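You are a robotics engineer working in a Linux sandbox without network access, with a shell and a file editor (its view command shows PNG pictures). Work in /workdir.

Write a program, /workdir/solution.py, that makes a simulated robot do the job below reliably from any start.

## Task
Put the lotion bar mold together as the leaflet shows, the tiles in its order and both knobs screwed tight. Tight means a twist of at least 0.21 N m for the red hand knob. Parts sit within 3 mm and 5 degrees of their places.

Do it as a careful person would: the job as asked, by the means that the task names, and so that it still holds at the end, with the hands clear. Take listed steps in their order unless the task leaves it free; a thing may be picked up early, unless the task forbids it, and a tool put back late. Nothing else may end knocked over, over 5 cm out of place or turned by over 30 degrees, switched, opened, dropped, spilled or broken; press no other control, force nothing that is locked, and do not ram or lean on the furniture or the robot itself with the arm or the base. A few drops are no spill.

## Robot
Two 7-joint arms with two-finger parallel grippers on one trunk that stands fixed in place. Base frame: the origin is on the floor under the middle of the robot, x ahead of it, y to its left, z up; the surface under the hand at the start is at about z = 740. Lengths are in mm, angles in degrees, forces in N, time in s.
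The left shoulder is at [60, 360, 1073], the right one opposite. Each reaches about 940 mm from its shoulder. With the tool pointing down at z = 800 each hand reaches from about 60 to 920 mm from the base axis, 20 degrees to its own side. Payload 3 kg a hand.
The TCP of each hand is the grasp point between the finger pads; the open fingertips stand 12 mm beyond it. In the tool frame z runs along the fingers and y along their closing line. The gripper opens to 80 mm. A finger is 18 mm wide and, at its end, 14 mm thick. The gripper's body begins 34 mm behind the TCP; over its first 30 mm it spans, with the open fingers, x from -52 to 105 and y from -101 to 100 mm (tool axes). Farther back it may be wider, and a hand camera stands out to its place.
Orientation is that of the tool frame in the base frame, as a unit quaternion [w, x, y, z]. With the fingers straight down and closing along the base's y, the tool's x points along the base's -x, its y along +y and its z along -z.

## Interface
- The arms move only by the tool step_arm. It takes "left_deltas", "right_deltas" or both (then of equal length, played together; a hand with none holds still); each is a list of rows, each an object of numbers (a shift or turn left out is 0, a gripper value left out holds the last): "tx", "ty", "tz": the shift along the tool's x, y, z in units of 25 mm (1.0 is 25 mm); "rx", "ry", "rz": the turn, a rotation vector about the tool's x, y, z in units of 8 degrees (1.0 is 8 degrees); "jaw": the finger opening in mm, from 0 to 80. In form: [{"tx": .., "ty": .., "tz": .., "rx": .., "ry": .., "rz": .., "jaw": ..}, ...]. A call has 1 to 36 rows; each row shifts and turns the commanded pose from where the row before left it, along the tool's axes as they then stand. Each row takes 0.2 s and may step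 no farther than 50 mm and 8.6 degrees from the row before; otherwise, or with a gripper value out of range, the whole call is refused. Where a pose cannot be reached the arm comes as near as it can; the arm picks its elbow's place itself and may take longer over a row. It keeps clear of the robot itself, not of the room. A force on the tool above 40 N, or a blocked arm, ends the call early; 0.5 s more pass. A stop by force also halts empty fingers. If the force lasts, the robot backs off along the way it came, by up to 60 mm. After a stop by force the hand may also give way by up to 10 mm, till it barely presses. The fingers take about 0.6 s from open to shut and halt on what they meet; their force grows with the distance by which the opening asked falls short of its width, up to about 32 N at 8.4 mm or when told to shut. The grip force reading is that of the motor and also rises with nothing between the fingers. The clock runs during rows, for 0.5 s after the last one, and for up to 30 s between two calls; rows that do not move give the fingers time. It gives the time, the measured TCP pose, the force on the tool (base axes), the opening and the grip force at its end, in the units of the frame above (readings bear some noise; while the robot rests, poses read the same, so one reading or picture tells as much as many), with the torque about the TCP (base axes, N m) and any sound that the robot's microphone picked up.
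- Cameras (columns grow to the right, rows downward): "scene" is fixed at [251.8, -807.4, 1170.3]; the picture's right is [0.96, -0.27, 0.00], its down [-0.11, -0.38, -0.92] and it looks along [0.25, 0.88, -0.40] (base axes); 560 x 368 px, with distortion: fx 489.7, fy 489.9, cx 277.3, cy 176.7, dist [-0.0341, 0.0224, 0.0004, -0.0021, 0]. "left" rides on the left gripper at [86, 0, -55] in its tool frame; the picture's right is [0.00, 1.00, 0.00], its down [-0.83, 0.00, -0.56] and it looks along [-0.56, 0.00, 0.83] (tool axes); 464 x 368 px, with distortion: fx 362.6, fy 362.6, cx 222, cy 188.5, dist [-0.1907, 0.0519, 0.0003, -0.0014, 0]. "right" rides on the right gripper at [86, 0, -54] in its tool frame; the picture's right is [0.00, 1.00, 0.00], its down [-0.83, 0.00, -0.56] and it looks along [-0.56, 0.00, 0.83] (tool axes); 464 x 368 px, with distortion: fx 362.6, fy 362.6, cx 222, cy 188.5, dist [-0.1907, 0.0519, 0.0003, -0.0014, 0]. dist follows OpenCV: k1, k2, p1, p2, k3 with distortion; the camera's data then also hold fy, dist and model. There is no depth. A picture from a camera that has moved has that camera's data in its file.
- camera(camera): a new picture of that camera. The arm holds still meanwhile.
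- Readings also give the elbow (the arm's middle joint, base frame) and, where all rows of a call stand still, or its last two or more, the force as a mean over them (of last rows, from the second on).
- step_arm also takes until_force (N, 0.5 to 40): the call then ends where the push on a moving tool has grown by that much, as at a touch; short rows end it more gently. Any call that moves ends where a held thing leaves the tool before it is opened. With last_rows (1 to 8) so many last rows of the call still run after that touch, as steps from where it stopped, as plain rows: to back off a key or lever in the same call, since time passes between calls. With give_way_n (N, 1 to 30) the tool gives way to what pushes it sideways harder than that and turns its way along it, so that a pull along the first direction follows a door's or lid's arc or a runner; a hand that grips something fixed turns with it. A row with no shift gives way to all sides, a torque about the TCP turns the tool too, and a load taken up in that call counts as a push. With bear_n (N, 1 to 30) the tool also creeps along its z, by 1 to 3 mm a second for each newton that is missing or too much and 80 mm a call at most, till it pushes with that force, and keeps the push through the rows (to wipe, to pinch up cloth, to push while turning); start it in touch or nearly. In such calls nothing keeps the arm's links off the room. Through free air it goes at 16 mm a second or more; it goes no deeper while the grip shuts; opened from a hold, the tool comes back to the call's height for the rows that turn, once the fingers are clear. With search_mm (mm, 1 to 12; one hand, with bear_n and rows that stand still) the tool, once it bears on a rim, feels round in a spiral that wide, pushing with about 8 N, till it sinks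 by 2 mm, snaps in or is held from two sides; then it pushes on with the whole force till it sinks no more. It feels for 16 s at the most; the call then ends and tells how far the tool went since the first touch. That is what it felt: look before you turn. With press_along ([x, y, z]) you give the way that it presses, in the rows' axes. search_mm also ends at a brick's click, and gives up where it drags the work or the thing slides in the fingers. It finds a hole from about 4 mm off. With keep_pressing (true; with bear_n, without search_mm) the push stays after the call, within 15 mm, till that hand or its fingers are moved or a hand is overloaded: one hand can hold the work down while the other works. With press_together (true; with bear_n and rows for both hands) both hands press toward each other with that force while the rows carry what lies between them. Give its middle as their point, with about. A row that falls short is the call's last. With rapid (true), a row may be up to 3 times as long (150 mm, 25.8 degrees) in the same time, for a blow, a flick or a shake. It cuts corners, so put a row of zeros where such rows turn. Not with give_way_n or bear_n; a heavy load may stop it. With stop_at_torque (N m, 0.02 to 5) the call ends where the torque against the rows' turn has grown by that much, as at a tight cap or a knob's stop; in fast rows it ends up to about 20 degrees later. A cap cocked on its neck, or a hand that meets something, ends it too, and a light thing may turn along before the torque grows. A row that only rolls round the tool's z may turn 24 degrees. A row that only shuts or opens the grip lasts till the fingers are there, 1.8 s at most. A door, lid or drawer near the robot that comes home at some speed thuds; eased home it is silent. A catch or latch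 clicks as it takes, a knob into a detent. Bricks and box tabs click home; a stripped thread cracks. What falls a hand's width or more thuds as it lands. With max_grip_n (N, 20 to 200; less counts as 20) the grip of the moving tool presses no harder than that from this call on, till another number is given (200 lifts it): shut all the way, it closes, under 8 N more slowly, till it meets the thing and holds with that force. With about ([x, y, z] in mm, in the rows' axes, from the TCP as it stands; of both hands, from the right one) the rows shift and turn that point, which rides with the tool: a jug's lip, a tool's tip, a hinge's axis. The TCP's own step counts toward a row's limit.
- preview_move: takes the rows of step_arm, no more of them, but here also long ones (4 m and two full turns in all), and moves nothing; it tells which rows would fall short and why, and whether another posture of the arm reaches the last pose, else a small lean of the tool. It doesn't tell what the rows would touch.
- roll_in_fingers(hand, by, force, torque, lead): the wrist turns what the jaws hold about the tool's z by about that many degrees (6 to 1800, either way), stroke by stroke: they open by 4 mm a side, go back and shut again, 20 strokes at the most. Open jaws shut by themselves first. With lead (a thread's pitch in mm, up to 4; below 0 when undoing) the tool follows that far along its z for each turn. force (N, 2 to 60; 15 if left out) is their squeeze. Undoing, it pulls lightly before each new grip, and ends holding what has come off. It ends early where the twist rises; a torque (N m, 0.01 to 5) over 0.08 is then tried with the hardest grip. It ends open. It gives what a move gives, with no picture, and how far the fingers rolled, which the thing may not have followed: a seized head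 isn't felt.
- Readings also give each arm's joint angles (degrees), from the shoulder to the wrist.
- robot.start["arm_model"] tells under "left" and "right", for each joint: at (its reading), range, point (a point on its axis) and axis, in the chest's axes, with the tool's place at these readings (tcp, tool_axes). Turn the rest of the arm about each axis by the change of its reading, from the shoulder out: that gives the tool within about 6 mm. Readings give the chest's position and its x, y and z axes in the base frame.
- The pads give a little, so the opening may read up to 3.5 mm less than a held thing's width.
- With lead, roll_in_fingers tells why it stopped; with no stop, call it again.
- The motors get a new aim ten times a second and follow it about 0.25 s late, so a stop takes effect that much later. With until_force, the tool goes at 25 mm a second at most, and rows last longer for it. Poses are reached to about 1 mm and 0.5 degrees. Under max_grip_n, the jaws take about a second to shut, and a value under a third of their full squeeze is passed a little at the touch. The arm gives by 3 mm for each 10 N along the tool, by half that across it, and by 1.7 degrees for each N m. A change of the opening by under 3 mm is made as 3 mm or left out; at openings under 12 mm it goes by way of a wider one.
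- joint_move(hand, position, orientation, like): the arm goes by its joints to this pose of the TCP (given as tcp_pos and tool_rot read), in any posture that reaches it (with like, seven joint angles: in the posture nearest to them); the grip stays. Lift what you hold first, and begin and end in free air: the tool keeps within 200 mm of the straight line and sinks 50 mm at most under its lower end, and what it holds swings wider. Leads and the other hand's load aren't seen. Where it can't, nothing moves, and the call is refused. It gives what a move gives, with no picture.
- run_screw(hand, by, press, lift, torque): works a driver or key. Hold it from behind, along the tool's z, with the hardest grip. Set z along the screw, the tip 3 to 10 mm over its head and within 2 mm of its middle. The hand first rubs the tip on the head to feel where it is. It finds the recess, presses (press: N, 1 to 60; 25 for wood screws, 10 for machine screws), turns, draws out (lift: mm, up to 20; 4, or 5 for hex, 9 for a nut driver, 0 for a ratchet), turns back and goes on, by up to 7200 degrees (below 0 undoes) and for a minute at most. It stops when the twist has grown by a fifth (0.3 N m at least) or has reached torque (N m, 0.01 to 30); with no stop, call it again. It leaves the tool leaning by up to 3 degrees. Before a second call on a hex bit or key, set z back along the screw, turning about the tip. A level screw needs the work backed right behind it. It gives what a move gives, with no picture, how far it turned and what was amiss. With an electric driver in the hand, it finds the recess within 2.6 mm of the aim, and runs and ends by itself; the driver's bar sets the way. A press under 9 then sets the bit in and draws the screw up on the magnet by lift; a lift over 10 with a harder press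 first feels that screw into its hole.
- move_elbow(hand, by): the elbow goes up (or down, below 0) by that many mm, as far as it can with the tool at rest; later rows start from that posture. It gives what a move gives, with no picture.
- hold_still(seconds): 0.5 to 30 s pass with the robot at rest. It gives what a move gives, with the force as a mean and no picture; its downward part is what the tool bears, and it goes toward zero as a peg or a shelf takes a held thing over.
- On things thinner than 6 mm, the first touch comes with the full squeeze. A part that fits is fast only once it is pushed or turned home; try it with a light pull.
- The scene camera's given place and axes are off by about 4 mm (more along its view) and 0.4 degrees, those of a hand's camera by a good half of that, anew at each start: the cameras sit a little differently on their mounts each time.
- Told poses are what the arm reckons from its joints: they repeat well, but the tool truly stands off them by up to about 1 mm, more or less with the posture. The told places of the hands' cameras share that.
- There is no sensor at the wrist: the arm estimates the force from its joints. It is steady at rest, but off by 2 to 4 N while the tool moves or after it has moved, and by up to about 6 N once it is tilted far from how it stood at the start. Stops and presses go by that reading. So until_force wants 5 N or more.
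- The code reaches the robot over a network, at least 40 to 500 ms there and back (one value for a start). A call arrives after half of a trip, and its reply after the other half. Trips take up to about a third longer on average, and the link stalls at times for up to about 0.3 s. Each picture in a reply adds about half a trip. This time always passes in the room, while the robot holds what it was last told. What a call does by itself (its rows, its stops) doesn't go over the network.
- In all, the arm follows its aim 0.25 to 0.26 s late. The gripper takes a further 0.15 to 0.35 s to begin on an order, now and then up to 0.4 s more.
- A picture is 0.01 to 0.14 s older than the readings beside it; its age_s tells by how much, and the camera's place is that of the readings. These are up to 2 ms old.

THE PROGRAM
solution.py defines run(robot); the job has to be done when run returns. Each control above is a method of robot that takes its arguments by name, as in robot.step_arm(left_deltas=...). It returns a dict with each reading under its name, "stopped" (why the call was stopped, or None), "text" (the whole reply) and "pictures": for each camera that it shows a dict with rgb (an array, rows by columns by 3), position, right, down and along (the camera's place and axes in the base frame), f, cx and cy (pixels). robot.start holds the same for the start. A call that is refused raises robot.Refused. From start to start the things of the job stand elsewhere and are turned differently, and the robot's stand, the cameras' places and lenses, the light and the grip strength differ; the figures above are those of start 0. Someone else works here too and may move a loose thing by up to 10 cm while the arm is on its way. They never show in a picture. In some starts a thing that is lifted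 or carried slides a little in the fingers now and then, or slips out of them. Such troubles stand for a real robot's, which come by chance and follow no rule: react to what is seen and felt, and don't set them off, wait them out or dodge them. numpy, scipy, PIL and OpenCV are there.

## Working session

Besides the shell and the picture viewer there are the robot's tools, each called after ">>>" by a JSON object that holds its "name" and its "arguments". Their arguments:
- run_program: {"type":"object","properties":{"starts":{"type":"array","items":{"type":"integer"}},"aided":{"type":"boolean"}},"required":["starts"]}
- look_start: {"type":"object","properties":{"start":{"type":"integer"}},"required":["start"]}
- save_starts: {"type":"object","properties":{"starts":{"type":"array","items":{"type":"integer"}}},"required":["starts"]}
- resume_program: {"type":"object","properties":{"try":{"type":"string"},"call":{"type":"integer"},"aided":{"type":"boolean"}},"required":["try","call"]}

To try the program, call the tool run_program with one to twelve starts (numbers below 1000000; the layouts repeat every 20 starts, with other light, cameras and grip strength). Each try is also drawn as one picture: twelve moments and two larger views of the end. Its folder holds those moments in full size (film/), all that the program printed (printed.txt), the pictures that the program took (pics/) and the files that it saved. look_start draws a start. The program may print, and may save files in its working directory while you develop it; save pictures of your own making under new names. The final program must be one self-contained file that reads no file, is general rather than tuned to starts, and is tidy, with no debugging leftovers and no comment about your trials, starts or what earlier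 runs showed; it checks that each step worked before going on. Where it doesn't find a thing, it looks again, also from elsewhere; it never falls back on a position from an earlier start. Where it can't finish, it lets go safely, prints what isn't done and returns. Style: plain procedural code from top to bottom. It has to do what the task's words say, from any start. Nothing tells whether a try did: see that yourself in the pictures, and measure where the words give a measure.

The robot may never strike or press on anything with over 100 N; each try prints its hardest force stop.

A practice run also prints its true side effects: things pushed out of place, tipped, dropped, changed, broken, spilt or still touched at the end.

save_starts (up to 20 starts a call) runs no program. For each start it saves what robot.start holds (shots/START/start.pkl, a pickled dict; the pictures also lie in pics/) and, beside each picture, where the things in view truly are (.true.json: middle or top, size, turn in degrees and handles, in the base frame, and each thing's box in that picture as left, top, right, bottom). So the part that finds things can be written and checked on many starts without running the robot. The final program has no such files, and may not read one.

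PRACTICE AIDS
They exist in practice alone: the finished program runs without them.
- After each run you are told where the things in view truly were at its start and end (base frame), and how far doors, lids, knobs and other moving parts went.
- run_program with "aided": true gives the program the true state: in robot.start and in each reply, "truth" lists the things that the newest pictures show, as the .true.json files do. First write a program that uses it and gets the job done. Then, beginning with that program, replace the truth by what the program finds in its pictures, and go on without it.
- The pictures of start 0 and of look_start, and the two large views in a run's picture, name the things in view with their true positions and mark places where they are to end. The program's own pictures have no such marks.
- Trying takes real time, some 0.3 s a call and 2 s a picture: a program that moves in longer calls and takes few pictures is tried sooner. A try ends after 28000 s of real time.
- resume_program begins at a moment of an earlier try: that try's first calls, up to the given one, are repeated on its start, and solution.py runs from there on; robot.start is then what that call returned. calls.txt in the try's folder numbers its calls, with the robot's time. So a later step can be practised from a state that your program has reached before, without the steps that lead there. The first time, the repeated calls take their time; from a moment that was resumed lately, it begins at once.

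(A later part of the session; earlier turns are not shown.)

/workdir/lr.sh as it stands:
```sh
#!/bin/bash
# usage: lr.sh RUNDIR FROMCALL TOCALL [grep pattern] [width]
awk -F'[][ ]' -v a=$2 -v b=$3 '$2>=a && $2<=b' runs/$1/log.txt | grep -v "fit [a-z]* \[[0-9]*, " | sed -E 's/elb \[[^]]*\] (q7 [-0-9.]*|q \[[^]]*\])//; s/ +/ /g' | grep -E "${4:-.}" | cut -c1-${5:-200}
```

>>> {"name": "run_program", "arguments": {"starts": [1000,1001,1002,1003,1004,1005,1006,1007], "aided": true}}

```text
start 1000: the program ran to its end; ended at 1925 s after 1167 calls; force stops 0; side effects: none; picture: runs/029_start1000/film.png
truly, at the start (base frame, mm): mold base middle [511.0, -60.0, 790.0], turned -90.0 degrees; honeycomb tile middle [510.0, 135.0, 756.0], turned -55.0 degrees; flower tile middle [526.0, 323.0, 746.0], turned 97.0 degrees; leaf tile middle [626.0, 127.0, 756.0], turned -95.0 degrees; star tile middle [447.0, 291.0, 752.0], turned 144.0 degrees; stripe tile middle [614.0, 329.0, 746.0], turned -102.0 degrees; long mold wall middle [373.0, -60.0, 772.0], turned -90.0 degrees; long mold wall middle [419.0, -60.0, 772.0], turned -90.0 degrees; mold end middle [621.0, -305.0, 769.0], turned 0.0 degrees; mold divider middle [578.0, -305.0, 769.0], turned 0.0 degrees; mold divider middle [535.0, -305.0, 769.0], turned 0.0 degrees; mold divider middle [492.0, -305.0, 769.0], turned 0.0 degrees; mold divider middle [449.0, -305.0, 769.0], turned 0.0 degrees; mold end middle [406.0, -305.0, 769.0], turned 0.0 degrees; clamp frame middle [625.0, -60.0, 766.0], turned -90.0 degrees; red hand knob middle [436.0, 150.0, 760.0], turned -90.0 degrees
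truly, at the end (base frame, mm): mold base middle [508.0, -58.0, 790.0], turned -90.0 degrees; honeycomb tile middle [509.0, 22.0, 776.0], turned -90.0 degrees; flower tile middle [509.0, -18.0, 776.0], turned 90.0 degrees; leaf tile middle [509.0, -58.0, 776.0], turned -90.0 degrees; star tile middle [508.0, -98.0, 776.0], turned 89.0 degrees; stripe tile middle [508.0, -138.0, 776.0], turned -90.0 degrees; long mold wall middle [540.0, -58.0, 786.0], turned -90.0 degrees; long mold wall middle [476.0, -57.0, 786.0], turned 90.0 degrees; mold end middle [646.0, -296.0, 762.0], turned -174.0 degrees; mold divider middle [578.0, -305.0, 769.0], turned 0.0 degrees; mold divider middle [535.0, -305.0, 769.0], turned 0.0 degrees; mold divider middle [492.0, -305.0, 769.0], turned 0.0 degrees; mold divider middle [449.0, -305.0, 769.0], turned 0.0 degrees; mold end middle [509.0, 44.0, 789.0], turned -90.0 degrees; clamp frame middle [625.0, -60.0, 766.0], turned -90.0 degrees; red hand knob middle [436.0, 150.0, 760.0], turned -90.0 degrees
Not done: still to be fitted and screwed down: end, divider, divider, divider, divider, clamp frame, knob, knob.

start 1001: the program ran to its end; ended at 1629 s after 790 calls; force stops 0; side effects: none; picture: runs/029_start1001/film.png
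truly, at the start (base frame, mm): mold base middle [661.0, 140.0, 790.0], turned -90.0 degrees; honeycomb tile middle [651.0, 350.0, 756.0], turned -90.0 degrees; flower tile middle [531.0, 527.0, 746.0], turned 64.0 degrees; leaf tile middle [763.0, 359.0, 756.0], turned -155.0 degrees; star tile middle [640.0, 534.0, 746.0], turned 103.0 degrees; stripe tile middle [733.0, 483.0, 753.0], turned -15.0 degrees; long mold wall middle [523.0, 140.0, 772.0], turned -90.0 degrees; long mold wall middle [569.0, 140.0, 772.0], turned -90.0 degrees; mold end middle [771.0, -105.0, 769.0], turned 0.0 degrees; mold divider middle [728.0, -105.0, 769.0], turned 0.0 degrees; mold divider middle [685.0, -105.0, 769.0], turned 0.0 degrees; mold divider middle [642.0, -105.0, 769.0], turned 0.0 degrees; mold divider middle [599.0, -105.0, 769.0], turned 0.0 degrees; mold end middle [556.0, -105.0, 769.0], turned 0.0 degrees; clamp frame middle [775.0, 140.0, 766.0], turned -90.0 degrees; red hand knob middle [586.0, 350.0, 760.0], turned -90.0 degrees
truly, at the end (base frame, mm): mold base middle [652.0, 143.0, 790.0], turned -94.0 degrees; honeycomb tile middle [658.0, 223.0, 776.0], turned -94.0 degrees; flower tile middle [655.0, 183.0, 776.0], turned -94.0 degrees; leaf tile middle [652.0, 143.0, 776.0], turned 86.0 degrees; star tile middle [649.0, 103.0, 776.0], turned 86.0 degrees; stripe tile middle [647.0, 63.0, 776.0], turned -94.0 degrees; long mold wall middle [684.0, 140.0, 786.0], turned -94.0 degrees; long mold wall middle [620.0, 145.0, 786.0], turned -94.0 degrees; mold end middle [644.0, 41.0, 789.0], turned -94.0 degrees; mold divider middle [647.0, 82.0, 789.0], turned -95.0 degrees; mold divider middle [650.0, 123.0, 789.0], turned 85.0 degrees; mold divider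 middle [656.0, 202.0, 789.0], turned 85.0 degrees; mold divider middle [654.0, 163.0, 789.0], turned 85.0 degrees; mold end middle [660.0, 244.0, 789.0], turned 85.0 degrees; clamp frame middle [653.0, 143.0, 812.0], turned -94.0 degrees; red hand knob middle [642.0, 10.0, 826.0], turned -137.0 degrees
The mold is put together and both knobs are tight.

start 1002: the program ran to its end; ended at 1378 s after 829 calls; force stops 0; side effects: none; picture: runs/029_start1002/film.png
truly, at the start (base frame, mm): mold base middle [561.0, 90.0, 790.0], turned -90.0 degrees; honeycomb tile middle [568.0, 282.0, 756.0], turned 6.0 degrees; flower tile middle [594.0, 366.0, 756.0], turned 137.0 degrees; leaf tile middle [695.0, 293.0, 756.0], turned 93.0 degrees; star tile middle [618.0, 471.0, 746.0], turned 120.0 degrees; stripe tile middle [501.0, 365.0, 756.0], turned -18.0 degrees; long mold wall middle [423.0, 90.0, 772.0], turned -90.0 degrees; long mold wall middle [469.0, 90.0, 772.0], turned -90.0 degrees; mold end middle [671.0, -155.0, 769.0], turned 0.0 degrees; mold divider middle [628.0, -155.0, 769.0], turned 0.0 degrees; mold divider middle [585.0, -155.0, 769.0], turned 0.0 degrees; mold divider middle [542.0, -155.0, 769.0], turned 0.0 degrees; mold divider middle [499.0, -155.0, 769.0], turned 0.0 degrees; mold end middle [456.0, -155.0, 769.0], turned 0.0 degrees; clamp frame middle [675.0, 90.0, 766.0], turned -90.0 degrees; red hand knob middle [504.0, 275.0, 760.0], turned -54.0 degrees
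truly, at the end (base frame, mm): mold base middle [561.0, 90.0, 790.0], turned -90.0 degrees; honeycomb tile middle [562.0, 170.0, 776.0], turned -90.0 degrees; flower tile middle [562.0, 130.0, 776.0], turned 90.0 degrees; leaf tile middle [562.0, 90.0, 776.0], turned -90.0 degrees; star tile middle [562.0, 50.0, 776.0], turned 90.0 degrees; stripe tile middle [561.0, 10.0, 776.0], turned -90.0 degrees; long mold wall middle [454.0, 88.0, 771.0], turned -90.0 degrees; long mold wall middle [471.0, 90.0, 772.0], turned -90.0 degrees; mold end middle [671.0, -155.0, 769.0], turned 0.0 degrees; mold divider middle [628.0, -155.0, 769.0], turned 0.0 degrees; mold divider middle [585.0, -155.0, 769.0], turned 0.0 degrees; mold divider middle [542.0, -155.0, 769.0], turned 0.0 degrees; mold divider middle [499.0, -155.0, 769.0], turned 0.0 degrees; mold end middle [456.0, -155.0, 769.0], turned 0.0 degrees; clamp frame middle [675.0, 90.0, 766.0], turned -90.0 degrees; red hand knob middle [504.0, 275.0, 760.0], turned -54.0 degrees
Not done: still to be fitted and screwed down: wall, wall, end, end, divider, divider, divider, divider, clamp frame, knob, knob.

start 1003: the program ran to its end; ended at 1254 s after 808 calls; force stops 0; side effects: none; picture: runs/029_start1003/film.png
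truly, at the start (base frame, mm): mold base middle [611.0, 40.0, 790.0], turned -90.0 degrees; honeycomb tile middle [601.0, 250.0, 756.0], turned -90.0 degrees; flower tile middle [766.0, 426.0, 746.0], turned 156.0 degrees; leaf tile middle [748.0, 244.0, 756.0], turned 83.0 degrees; star tile middle [519.0, 346.0, 756.0], turned -169.0 degrees; stripe tile middle [694.0, 314.0, 756.0], turned -32.0 degrees; long mold wall middle [473.0, 40.0, 772.0], turned -90.0 degrees; long mold wall middle [519.0, 40.0, 772.0], turned -90.0 degrees; mold end middle [721.0, -205.0, 769.0], turned 0.0 degrees; mold divider middle [678.0, -205.0, 769.0], turned 0.0 degrees; mold divider middle [635.0, -205.0, 769.0], turned 0.0 degrees; mold divider middle [592.0, -205.0, 769.0], turned 0.0 degrees; mold divider middle [549.0, -205.0, 769.0], turned 0.0 degrees; mold end middle [506.0, -205.0, 769.0], turned 0.0 degrees; clamp frame middle [725.0, 40.0, 766.0], turned -90.0 degrees; red hand knob middle [527.0, 193.0, 760.0], turned 102.0 degrees
truly, at the end (base frame, mm): mold base middle [611.0, 40.0, 790.0], turned -90.0 degrees; honeycomb tile middle [611.0, 120.0, 776.0], turned -90.0 degrees; flower tile middle [611.0, 80.0, 776.0], turned 90.0 degrees; leaf tile middle [611.0, 40.0, 776.0], turned -90.0 degrees; star tile middle [611.0, 0.0, 776.0], turned 90.0 degrees; stripe tile middle [611.0, -40.0, 776.0], turned -90.0 degrees; long mold wall middle [421.0, 42.0, 744.0], turned -93.0 degrees; long mold wall middle [643.0, 40.0, 786.0], turned -90.0 degrees; mold end middle [721.0, -205.0, 769.0], turned 0.0 degrees; mold divider middle [678.0, -205.0, 769.0], turned 0.0 degrees; mold divider middle [635.0, -205.0, 769.0], turned 0.0 degrees; mold divider middle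 [592.0, -205.0, 769.0], turned 0.0 degrees; mold divider middle [549.0, -205.0, 769.0], turned 0.0 degrees; mold end middle [506.0, -205.0, 769.0], turned 0.0 degrees; clamp frame middle [725.0, 40.0, 766.0], turned -90.0 degrees; red hand knob middle [527.0, 193.0, 760.0], turned 102.0 degrees
Not done: still to be fitted and screwed down: wall, end, end, divider, divider, divider, divider, clamp frame, knob, knob.

start 1004: the program ran to its end; ended at 1550 s after 771 calls; force stops 0; side effects: none; picture: runs/029_start1004/film.png
truly, at the start (base frame, mm): mold base middle [515.0, 34.0, 790.0], turned -88.0 degrees; honeycomb tile middle [513.0, 246.0, 756.0], turned 40.0 degrees; flower tile middle [616.0, 357.0, 756.0], turned -78.0 degrees; leaf tile middle [622.0, 258.0, 756.0], turned 59.0 degrees; star tile middle [533.0, 387.0, 752.0], turned -10.0 degrees; stripe tile middle [430.0, 312.0, 756.0], turned 167.0 degrees; long mold wall middle [377.0, 30.0, 772.0], turned -88.0 degrees; long mold wall middle [423.0, 32.0, 772.0], turned -88.0 degrees; mold end middle [632.0, -207.0, 769.0], turned 2.0 degrees; mold divider middle [589.0, -209.0, 769.0], turned 2.0 degrees; mold divider middle [546.0, -210.0, 769.0], turned 2.0 degrees; mold divider middle [503.0, -211.0, 769.0], turned 2.0 degrees; mold divider middle [460.0, -212.0, 769.0], turned 2.0 degrees; mold end middle [417.0, -213.0, 769.0], turned 2.0 degrees; clamp frame middle [629.0, 38.0, 766.0], turned -88.0 degrees; red hand knob middle [434.0, 242.0, 760.0], turned -88.0 degrees
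truly, at the end (base frame, mm): mold base middle [515.0, 34.0, 790.0], turned -88.0 degrees; honeycomb tile middle [513.0, 114.0, 776.0], turned 92.0 degrees; flower tile middle [515.0, 74.0, 776.0], turned -88.0 degrees; leaf tile middle [516.0, 34.0, 776.0], turned 92.0 degrees; star tile middle [516.0, 253.0, 756.0], turned 60.0 degrees; stripe tile middle [430.0, 312.0, 756.0], turned 167.0 degrees; long mold wall middle [377.0, 30.0, 772.0], turned -88.0 degrees; long mold wall middle [423.0, 32.0, 772.0], turned -88.0 degrees; mold end middle [632.0, -208.0, 769.0], turned 2.0 degrees; mold divider middle [589.0, -209.0, 769.0], turned 2.0 degrees; mold divider middle [546.0, -210.0, 769.0], turned 2.0 degrees; mold divider middle [503.0, -211.0, 769.0], turned 2.0 degrees; mold divider middle [460.0, -212.0, 769.0], turned 2.0 degrees; mold end middle [417.0, -214.0, 769.0], turned 2.0 degrees; clamp frame middle [629.0, 38.0, 766.0], turned -88.0 degrees; red hand knob middle [434.0, 242.0, 760.0], turned -88.0 degrees
Not done: still to be fitted and screwed down: pink tile, orange tile, wall, wall, end, end, divider, divider, divider, divider, clamp frame, knob, knob.

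start 1005: the program ran to its end; ended at 2891 s after 1213 calls; force stops 0; side effects: none; picture: runs/029_start1005/film.png
truly, at the start (base frame, mm): mold base middle [510.0, 62.0, 790.0], turned -88.0 degrees; honeycomb tile middle [480.0, 282.0, 756.0], turned -11.0 degrees; flower tile middle [614.0, 469.0, 746.0], turned 99.0 degrees; leaf tile middle [635.0, 262.0, 756.0], turned 180.0 degrees; star tile middle [483.0, 452.0, 746.0], turned -139.0 degrees; stripe tile middle [380.0, 346.0, 756.0], turned 70.0 degrees; long mold wall middle [372.0, 58.0, 772.0], turned -88.0 degrees; long mold wall middle [418.0, 59.0, 772.0], turned -88.0 degrees; mold end middle [627.0, -180.0, 769.0], turned 2.0 degrees; mold divider middle [584.0, -181.0, 769.0], turned 2.0 degrees; mold divider middle [541.0, -183.0, 769.0], turned 2.0 degrees; mold divider middle [498.0, -184.0, 769.0], turned 2.0 degrees; mold divider middle [455.0, -185.0, 769.0], turned 2.0 degrees; mold end middle [412.0, -186.0, 769.0], turned 2.0 degrees; clamp frame middle [624.0, 65.0, 766.0], turned -88.0 degrees; red hand knob middle [414.0, 210.0, 760.0], turned -88.0 degrees
truly, at the end (base frame, mm): mold base middle [497.0, 54.0, 790.0], turned -99.0 degrees; honeycomb tile middle [508.0, 133.0, 776.0], turned -99.0 degrees; flower tile middle [502.0, 93.0, 776.0], turned 81.0 degrees; leaf tile middle [497.0, 54.0, 776.0], turned 81.0 degrees; star tile middle [491.0, 15.0, 776.0], turned 82.0 degrees; stripe tile middle [485.0, -25.0, 776.0], turned 82.0 degrees; long mold wall middle [465.0, 59.0, 786.0], turned -99.0 degrees; long mold wall middle [528.0, 49.0, 786.0], turned -99.0 degrees; mold end middle [482.0, -47.0, 789.0], turned -98.0 degrees;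 mold divider middle [506.0, 113.0, 789.0], turned 82.0 degrees; mold divider middle [500.0, 74.0, 789.0], turned 82.0 degrees; mold divider middle [488.0, -6.0, 789.0], turned -98.0 degrees; mold divider middle [494.0, 34.0, 789.0], turned -98.0 degrees; mold end middle [512.0, 155.0, 789.0], turned -98.0 degrees; clamp frame middle [497.0, 54.0, 812.0], turned -98.0 degrees; red hand knob middle [477.0, -77.0, 826.0], turned -171.0 degrees
The mold is put together and both knobs are tight.

start 1006: the program ran to its end; ended at 1367 s after 807 calls; force stops 0; side effects: none; picture: runs/029_start1006/film.png
truly, at the start (base frame, mm): mold base middle [602.0, -41.0, 790.0], turned 88.0 degrees; honeycomb tile middle [629.0, 183.0, 756.0], turned -114.0 degrees; flower tile middle [667.0, 310.0, 756.0], turned -179.0 degrees; leaf tile middle [705.0, 200.0, 756.0], turned -90.0 degrees; star tile middle [522.0, 313.0, 756.0], turned -73.0 degrees; stripe tile middle [611.0, 303.0, 756.0], turned -166.0 degrees; long mold wall middle [476.0, -9.0, 772.0], turned -90.0 degrees; long mold wall middle [522.0, -9.0, 772.0], turned -90.0 degrees; mold end middle [724.0, -255.0, 769.0], turned 0.0 degrees; mold divider middle [681.0, -255.0, 769.0], turned 0.0 degrees; mold divider middle [638.0, -255.0, 769.0], turned 0.0 degrees; mold divider middle [595.0, -254.0, 769.0], turned 0.0 degrees; mold divider middle [552.0, -254.0, 769.0], turned 0.0 degrees; mold end middle [509.0, -254.0, 769.0], turned 0.0 degrees; clamp frame middle [728.0, -10.0, 766.0], turned -90.0 degrees; red hand knob middle [529.0, 155.0, 760.0], turned 92.0 degrees
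truly, at the end (base frame, mm): mold base middle [602.0, -41.0, 790.0], turned 88.0 degrees; honeycomb tile middle [599.0, -121.0, 776.0], turned -92.0 degrees; flower tile middle [601.0, -82.0, 776.0], turned 88.0 degrees; leaf tile middle [603.0, -42.0, 776.0], turned -92.0 degrees; star tile middle [604.0, -2.0, 776.0], turned -92.0 degrees; stripe tile middle [606.0, 38.0, 776.0], turned 87.0 degrees; long mold wall middle [536.0, -35.0, 771.0], turned -90.0 degrees; long mold wall middle [521.0, -9.0, 772.0], turned -90.0 degrees; mold end middle [724.0, -255.0, 769.0], turned 0.0 degrees; mold divider middle [681.0, -255.0, 769.0], turned 0.0 degrees; mold divider middle [638.0, -255.0, 769.0], turned 0.0 degrees; mold divider middle [595.0, -254.0, 769.0], turned 0.0 degrees; mold divider middle [552.0, -254.0, 769.0], turned 0.0 degrees; mold end middle [509.0, -254.0, 769.0], turned 0.0 degrees; clamp frame middle [728.0, -10.0, 766.0], turned -90.0 degrees; red hand knob middle [529.0, 155.0, 760.0], turned 92.0 degrees
Not done: still to be fitted and screwed down: wall, wall, end, end, divider, divider, divider, divider, clamp frame, knob, knob.

start 1007: the program ran to its end; ended at 1478 s after 892 calls; force stops 0; side effects: none; picture: runs/029_start1007/film.png
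truly, at the start (base frame, mm): mold base middle [661.0, 140.0, 790.0], turned -90.0 degrees; honeycomb tile middle [651.0, 350.0, 756.0], turned -90.0 degrees; flower tile middle [704.0, 513.0, 746.0], turned 40.0 degrees; leaf tile middle [779.0, 359.0, 756.0], turned -117.0 degrees; star tile middle [555.0, 501.0, 752.0], turned 27.0 degrees; stripe tile middle [540.0, 415.0, 756.0], turned -104.0 degrees; long mold wall middle [523.0, 140.0, 772.0], turned -90.0 degrees; long mold wall middle [569.0, 140.0, 772.0], turned -90.0 degrees; mold end middle [771.0, -105.0, 769.0], turned 0.0 degrees; mold divider middle [728.0, -105.0, 769.0], turned 0.0 degrees; mold divider middle [685.0, -105.0, 769.0], turned 0.0 degrees; mold divider middle [642.0, -105.0, 769.0], turned 0.0 degrees; mold divider middle [599.0, -105.0, 769.0], turned 0.0 degrees; mold end middle [556.0, -105.0, 769.0], turned 0.0 degrees; clamp frame middle [775.0, 140.0, 766.0], turned -90.0 degrees; red hand knob middle [586.0, 350.0, 760.0], turned -90.0 degrees
truly, at the end (base frame, mm): mold base middle [661.0, 137.0, 790.0], turned -90.0 degrees; honeycomb tile middle [661.0, 217.0, 776.0], turned -90.0 degrees; flower tile middle [661.0, 178.0, 776.0], turned -90.0 degrees; leaf tile middle [661.0, 138.0, 776.0], turned -90.0 degrees; star tile middle [661.0, 97.0, 776.0], turned -90.0 degrees; stripe tile middle [661.0, 57.0, 776.0], turned -90.0 degrees; long mold wall middle [537.0, 143.0, 766.0], turned -90.0 degrees; long mold wall middle [693.0, 137.0, 786.0], turned -90.0 degrees; mold end middle [771.0, -105.0, 769.0], turned 0.0 degrees; mold divider middle [728.0, -105.0, 769.0], turned 0.0 degrees; mold divider middle [685.0, -105.0, 769.0], turned 0.0 degrees; mold divider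 middle [642.0, -105.0, 769.0], turned 0.0 degrees; mold divider middle [599.0, -105.0, 769.0], turned 0.0 degrees; mold end middle [556.0, -105.0, 769.0], turned 0.0 degrees; clamp frame middle [775.0, 140.0, 766.0], turned -90.0 degrees; red hand knob middle [586.0, 350.0, 760.0], turned -90.0 degrees
Not done: still to be fitted and screwed down: wall, end, end, divider, divider, divider, divider, clamp frame, knob, knob.
```

```bash
cd /workdir; python ev.py runs/029_* | cut -c1-520
```

```text
== runs/029_start1000 Not done: still to be fitted and screwed down: end, divider, divider, divider, divider, clamp frame, knob, knob.
   [41] tile yellow: plan(r c4.1 t8 w54) PICK-lost@54v15 INSPECT-no@59v17 survey@101v29(16) plan(l c1.5 t0 w54) push1
   [126] tile purple: plan(l c1.8 t0 w54) {heard: thud}@139 DROP(138)@140v41 LOST@140v41 INSPECT-no@145v43 survey@185v55(15) plan(l c3.2 t15 w54) slid(-1,1,-5)@201v61 push1
   [237] tile pink: plan(l c2.7 t0 w54) {SLIP5}@249 plan(l c3.8 t0 w54) PICK-lost@259v80 plan(l c4.1 t0 w54) bear(0,-0,-3)@279v86 search(-4,2,-3)@280v86 push0
   [287] tile orange: plan(l c3.9 t8 w54) DROP(89)@301v92 LOST@301v92 INSPECT-no@306v94 survey@346v106(12) plan(l c4.0 t8 w54) push-0
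   [375] wall pale: plan(r c0.1 t0 w8) DROP(49)@389v118 LOST@389v118 survey@432v130(11) plan(r c0.3 t0 w8) push-1
   [461] wall pale: plan(l c0.9 t90 w44.0 REGRIP) {heard: thud}@473 DROP(130)@474v140 setdown@479 survey@518v152(10) plan(l c1.0 t90 w44.0 REGRIP) push-0
   [563] end teal: plan(r c4.5 t0 w8) DROP(83)@573v164 LOST@573v164 survey@615v176(9) plan(r c5.3 t0 w8) push0
   [640] end teal: NOPLAN survey@680v196(8) NOPLAN survey@724v210(8) NOPLAN survey@768v224(8) NOPLAN survey@812v238(8) INSPECT-no@816v240 survey@856v252(8) NOPLAN survey@900v266(8) NOPLAN survey@944v280(8) NOPLAN survey@988v294(8) NOPLAN survey@1032v308(8) NOPLAN survey@1076v322(8) NOPLAN survey@1120v336(8) NOPLAN survey@1164v350(8) GAVEUP@1164v350
== runs/029_start1001 The mold is put together and both knobs are tight.
   [91] tile green: plan(l c2.4 t0 w54) DROP(61)@105v31 LOST@105v31 plan(l c2.4 t0 w54) push1
   [131] tile pink: plan(l c2.2 t0 w54) push0 NOTSIT@156v47 PRESSDOWN@161
   [166] tile orange: plan(l c5.4 t0 w54) {heard: thud}@179 DROP(130)@180v53 LOST@180v53 INSPECT-no@185v55 survey@225v67(12) plan(l c2.9 t8 w54) bear(0,0,-0)@244v73 search(-3,-0,-3)@245v73 push0
   [340] divider pale: plan(l c0.2 t0 w4) DROP(84)@354v101 LOST@354v101 survey@395v113(6) survey@399v115(1) plan(l c0.9 t0 w4) push-0
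   [420] divider pale: plan(l c3.1 t0 w4) DROP(50)@430v123 LOST@430v123 survey@471v135(6) plan(l c0.3 t0 w4) push-0
   [492] divider pale: plan(r c2.3 t8 w4) DROP(46)@506v143 LOST@506v143 survey@549v155(5) plan(r c2.3 t8 w4) push-0
   [649] knob red: plan(l c21.9 t75 w32 REGRIP) DROP(149)@659v185 setdown@661 plan(l c1.4 t8 w32) push8
   [687] tighten: t t t t t t t t T T
== runs/029_start1002 Not done: still to be fitted and screwed down: wall, wall, end, end, divider, divider, divider, divider, clamp frame, knob, knob.
   [94] tile green: plan(l c2.0 t0 w34 REGRIP) setdown@111 plan(l c2.4 t0 w54) bear(0,0,-0)@131v38 push2
   [164] tile orange: plan(l c3.3 t8 w54) slid(-0,0,-3)@180v54 bear(0,-0,-0)@187v56 search(-2,6,-5)@188v56 push-1
   [195] wall pale: plan(l c-0.3 t0 w8) DROP(96)@205v60 LOST@205v60 survey@246v72(10) survey@250v74(1) plan(l c-0.3 t0 w8) PICK-lost@257v76 survey@296v88(10) survey@300v90(1) plan(l c-0.3 t0 w8) PICK-lost@310v92 survey@349v104(10) survey@353v106(1) plan(l c-0.3 t0 w8) PICK-lost@363v108 survey@402v120(10) survey@406v122(1) plan(l c-0.3 t0 w8) PICK-lost@416v124 survey@455v136(10) survey@459v138(1) plan(l c-0.3 t0 w8) PICK-lost@469v140 survey@508v152(10) survey@512v154(1) plan(l c-0.3 t0 w8) PICK-lost@522v156 survey@5
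== runs/029_start1003 Not done: still to be fitted and screwed down: wall, end, end, divider, divider, divider, divider, clamp frame, knob, knob.
   [93] tile green: plan(l c1.9 t0 w34 REGRIP) setdown@110 plan(l c2.5 t0 w54) slid(-0,2,-3)@127v38 push0
   [189] wall pale: plan(l c-0.4 t0 w8) {heard: thud}@198 DROP(110)@199v59 LOST@199v59 survey@238v71(11) plan(l c-0.3 t0 w8) push-1
   [267] wall pale: plan(l c0.3 t90 w44.0 REGRIP) DROP(87)@277v81 setdown@282 survey@321v93(10) NOPLAN survey@365v107(10) NOPLAN survey@409v121(10) NOPLAN survey@453v135(10) NOPLAN survey@497v149(10) NOPLAN survey@541v163(10) NOPLAN survey@585v177(10) NOPLAN survey@629v191(10) NOPLAN survey@673v205(10) NOPLAN survey@717v219(10) NOPLAN survey@761v233(10) NOPLAN survey@805v247(10) GAVEUP@805v247
== runs/029_start1004 Not done: still to be fitted and screwed down: pink tile, orange tile, wall, wall, end, end, divider, divider, divider, divider, clamp frame, knob, knob.
   [41] tile yellow: plan(l c2.4 t0 w54) DROP(77)@55v15 LOST@55v15 plan(l c2.3 t0 w54) bear(0,0,-3)@75v21 push0
   [108] tile green: plan(l c2.2 t0 w54) DROP(120)@122v35 LOST@122v35 INSPECT-no@127v37 survey@167v49(14) plan(l c2.1 t0 w54) push0
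   [192] tile pink: plan(l c4.9 t0 w54) {heard: thud}@205 DROP(117)@206v61 LOST@206v61 INSPECT-no@211v63 survey@251v75(13) plan(l c2.5 t0 w54) bear(1,-0,0)@270v81 search(3,0,0)@271v81 push5 bear(0,-0,0)@279v83 search(2,0,-0)@280v83 push5 bear(0,0,0)@288v85 search(-0,-3,0)@289v85 push5 setdown@295 plan(l c3.5 t0 w54) bear(1,-1,0)@319v94 search(0,-3,0)@320v94 push6 bear(-0,0,0)@328v96 search(3,0,0)@329v96 push5 bear(0,-0,0)@337v98 search(-0,-3,0)@338v98 push5 setdown@344 plan(l c5.5 t0 w54) bear(-0,0,-0)@368v107 sear
== runs/029_start1005 The mold is put together and both knobs are tight.
   [39] tile yellow: plan(l c2.1 t0 w54) {SLIP7}@56 LOST@56v15 plan(l c5.2 t0 w54) bear(0,0,-0)@78v22 push2 plan(l c2.7 t15 w54) slid(0,0,3)@101v30 push-1
   [112] tile purple: plan(l c2.0 t0 w54) bear(0,0,-0)@131v39 push3
   [138] tile green: plan(l c5.0 t0 w54) {SLIP5}@150 plan(l c6.3 t0 w54) push-0
   [204] tile orange: plan(l c4.7 t8 w54) slid(-1,2,-3)@220v68 push-0
   [235] wall pale: plan(l c-0.5 t0 w8) DROP(108)@245v74 LOST@245v74 survey@286v86(11) plan(l c-0.5 t0 w8) push1
   [328] end teal: plan(r c5.1 t0 w8) slid(-1,-2,-1)@343v102 push1
   [355] end teal: plan(r c4.3 t0 w8) slid(-0,-2,-0)@372v108 push1
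   [381] divider pale: plan(l c1.2 t0 w4) DROP(52)@395v112 LOST@395v112 survey@434v124(7) plan(l c1.3 t0 w4) bear(0,-0,-17)@453v128 push2
   [484] divider pale: plan(r c1.2 t0 w4) bear(0,0,0)@503v140 search(-4,-3,-1)@504v140 push17 bear(0,0,0)@514v143 search(-2,-2,-0)@515v143 push16 bear(0,1,0)@523v145 search(-3,-5,-1)@524v145 push16
   [531] divider pale: plan(r c1.2 t0 w4) {heard: thud}@540 DROP(126)@541v149 LOST@541v149 survey@584v161(4) plan(r c15.7 t90 w38.0 REGRIP) setdown@605 survey@648v178(4) plan(l c5.2 t90 w38.0 REGRIP) push-2
   [689] frame dark: plan(l c2.2 t0 w12) DROP(63)@704v190 LOST@704v190 survey@745v202(3) NOPLAN survey@785v214(3) NOPLAN survey@825v226(3) NOPLAN survey@865v238(3) NOPLAN survey@905v250(3) plan(l c9.7 t0 w12) push-1
   [955] knob red: plan(l c2.4 t8 w32) DROP(100)@965v268 LOST@965v268 INSPECT-no@970v270 survey@1010v282(1) plan(l c1.6 t8 w32) push8
   [1035] tighten: t t t t t T t t T t T t T {the twist at the wrist rose to the torque asked for}@1202 T
== runs/029_start1006 Not done: still to be fitted and screwed down: wall, wall, end, end, divider, divider, divider, divider, clamp frame, knob, knob.
   [141] tile orange: plan(l c2.3 t0 w54) DROP(49)@155v47 LOST@155v47 plan(l c2.3 t0 w54) push0
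   [181] wall pale: plan(l c-0.5 t0 w8) DROP(119)@191v57 LOST@191v57 survey@232v69(10) survey@236v71(1) plan(l c-0.5 t0 w8) PICK-lost@243v73 survey@284v85(9) survey@288v87(1) plan(l c-0.5 t0 w8) PICK-lost@295v89 survey@336v101(10) survey@340v103(1) plan(l c-0.5 t0 w8) PICK-lost@347v105 survey@388v117(10) survey@392v119(1) plan(l c-0.5 t0 w8) PICK-lost@399v121 survey@440v133(9) survey@444v135(1) plan(l c-0.5 t0 w8) PICK-lost@451v137 survey@492v149(10) survey@496v151(1) plan(l c-0.5 t0 w8) PICK-lost@503v153 survey@54
== runs/029_start1007 Not done: still to be fitted and screwed down: wall, end, end, divider, divider, divider, divider, clamp frame, knob, knob.
   [91] tile green: plan(l c2.5 t0 w54) DROP(125)@105v31 LOST@105v31 INSPECT-no@110v33 survey@150v45(14) plan(l c3.8 t15 w54) bear(0,0,-0)@169v51 search(-2,1,-0)@170v51 push10 bear(0,-0,-0)@178v53 search(-2,2,-1)@179v53 push10 bear(-0,0,0)@187v55 search(-3,3,-1)@188v55 push9 setdown@194 plan(l c3.8 t0 w54) push0
   [224] tile pink: plan(l c4.7 t15 w54) slid(0,1,3)@240v72 push0
   [251] tile orange: plan(l c3.8 t8 w54) slid(-0,2,-2)@267v81 push0
   [276] wall pale: plan(l c-0.1 t0 w8) DROP(125)@286v85 LOST@286v85 survey@327v97(11) plan(l c1.9 t0 w8) push1
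   [352] wall pale: plan(r c1.1 t90 w44.0 REGRIP) PICK-lost@364v107 survey@407v119(10) NOPLAN survey@451v133(9) plan(l c-0.1 t0 w8) PICK-lost@453v134 survey@493v146(10) NOPLAN survey@537v160(10) NOPLAN survey@581v174(10) NOPLAN survey@625v188(10) NOPLAN survey@669v202(10) NOPLAN survey@713v216(10) NOPLAN survey@757v230(10) NOPLAN survey@801v244(10) NOPLAN survey@845v258(10) NOPLAN survey@889v272(10) GAVEUP@889v272
```

```bash
cd /workdir && cat ov.py; python ov.py 3 1.3 029_start1000:182 029_start1000:197 029_start1002:73 029_start1002:75 029_start1003:92 029_start1006:70 029_start1006:72 029_start1007:106 029_start1007:118; ./lr.sh 029_start1000 640 690 "look|FOUND|INSPECT|MEASURE" 200
```

```text
"""ov.py cols scale start:view ... : views with the last fits drawn"""
from dv import *
cols=int(sys.argv[1]); sc=float(sys.argv[2]); ims=[]
for a in sys.argv[3:]:
    r,n=a.split(':'); n=int(n); r=sorted(glob.glob(f'runs/*_start{r}'))[-1] if '_' not in r else 'runs/'+r
    best={}
    for ns,k,g,(p,s),o,kw in fits(r):
        if n==ns[-1] and (k not in best or s>best[k][1]): best[k]=(p,s,kw.get('form'),[(SHAPES[a],b) for a,b in o if a!='mold'])
    v=vv(r,n); im=draw(v,[],sc,rot=False)
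    for k,(p,s,form,o) in best.items():
        form=SHAPES.get(k,form)
        if form is None: continue
        if p[2,3]<300: p=v['tool']@p
        pr=edge_probes(v,form,p,o,3)
        if not len(pr['points']): continue
        off,w=nearest_edges(pr,1.5)
        for q,o_,ww in zip(pr['pixels'],off,w):
            q=(q+0.5)*sc-0.5
            cv2.circle(im,(int(q[0]*16),int(q[1]*16)),12,((0,255,0) if k!='mold' else (255,255,0)) if abs(o_)<1 and ww>0.3 else ((0,0,255) if k!='mold' else (255,0,255)),-1,cv2.LINE_AA,4)
    im=cv2.rotate(im,cv2.ROTATE_180); cv2.putText(im,a+' '+' '.join(f'{k}{b[1]:.2f}' for k,b in best.items()),(100,18),0,0.55,(0,255,255),2); ims.append(im)
sheet(ims,'tmp/a.png',cols)
[640 1083s] look 184
[646 1093s] look 185
[649 1096s] look 186
[652 1101s] look 187
[655 1105s] look 188
[658 1110s] look 189
[663 1118s] look 190
[666 1121s] look 191
[669 1124s] look 192
[672 1128s] look 193
[675 1132s] look 194
[678 1137s] look 195
[680 1140s] look 196
[680 1140s] MEASURE_MOLD -> True (1.5s)
[680 1140s] FOUND dark frame [625 -58 762]; teal end [ 663 -292 753]; pale divider [ 450 -303 752]; pale divider [ 578 -303 752]; pale divider [ 492 -303 752]; pale divider [ 535 -303 752]; red knob [
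[682 1155s] look 197
[684 1158s] look 198
[684 1158s] INSPECT teal end <[ 662.7 -292.7 754.4] h-83.9 l62.8> -> True (0.5s)
[690 1167s] look 199
```

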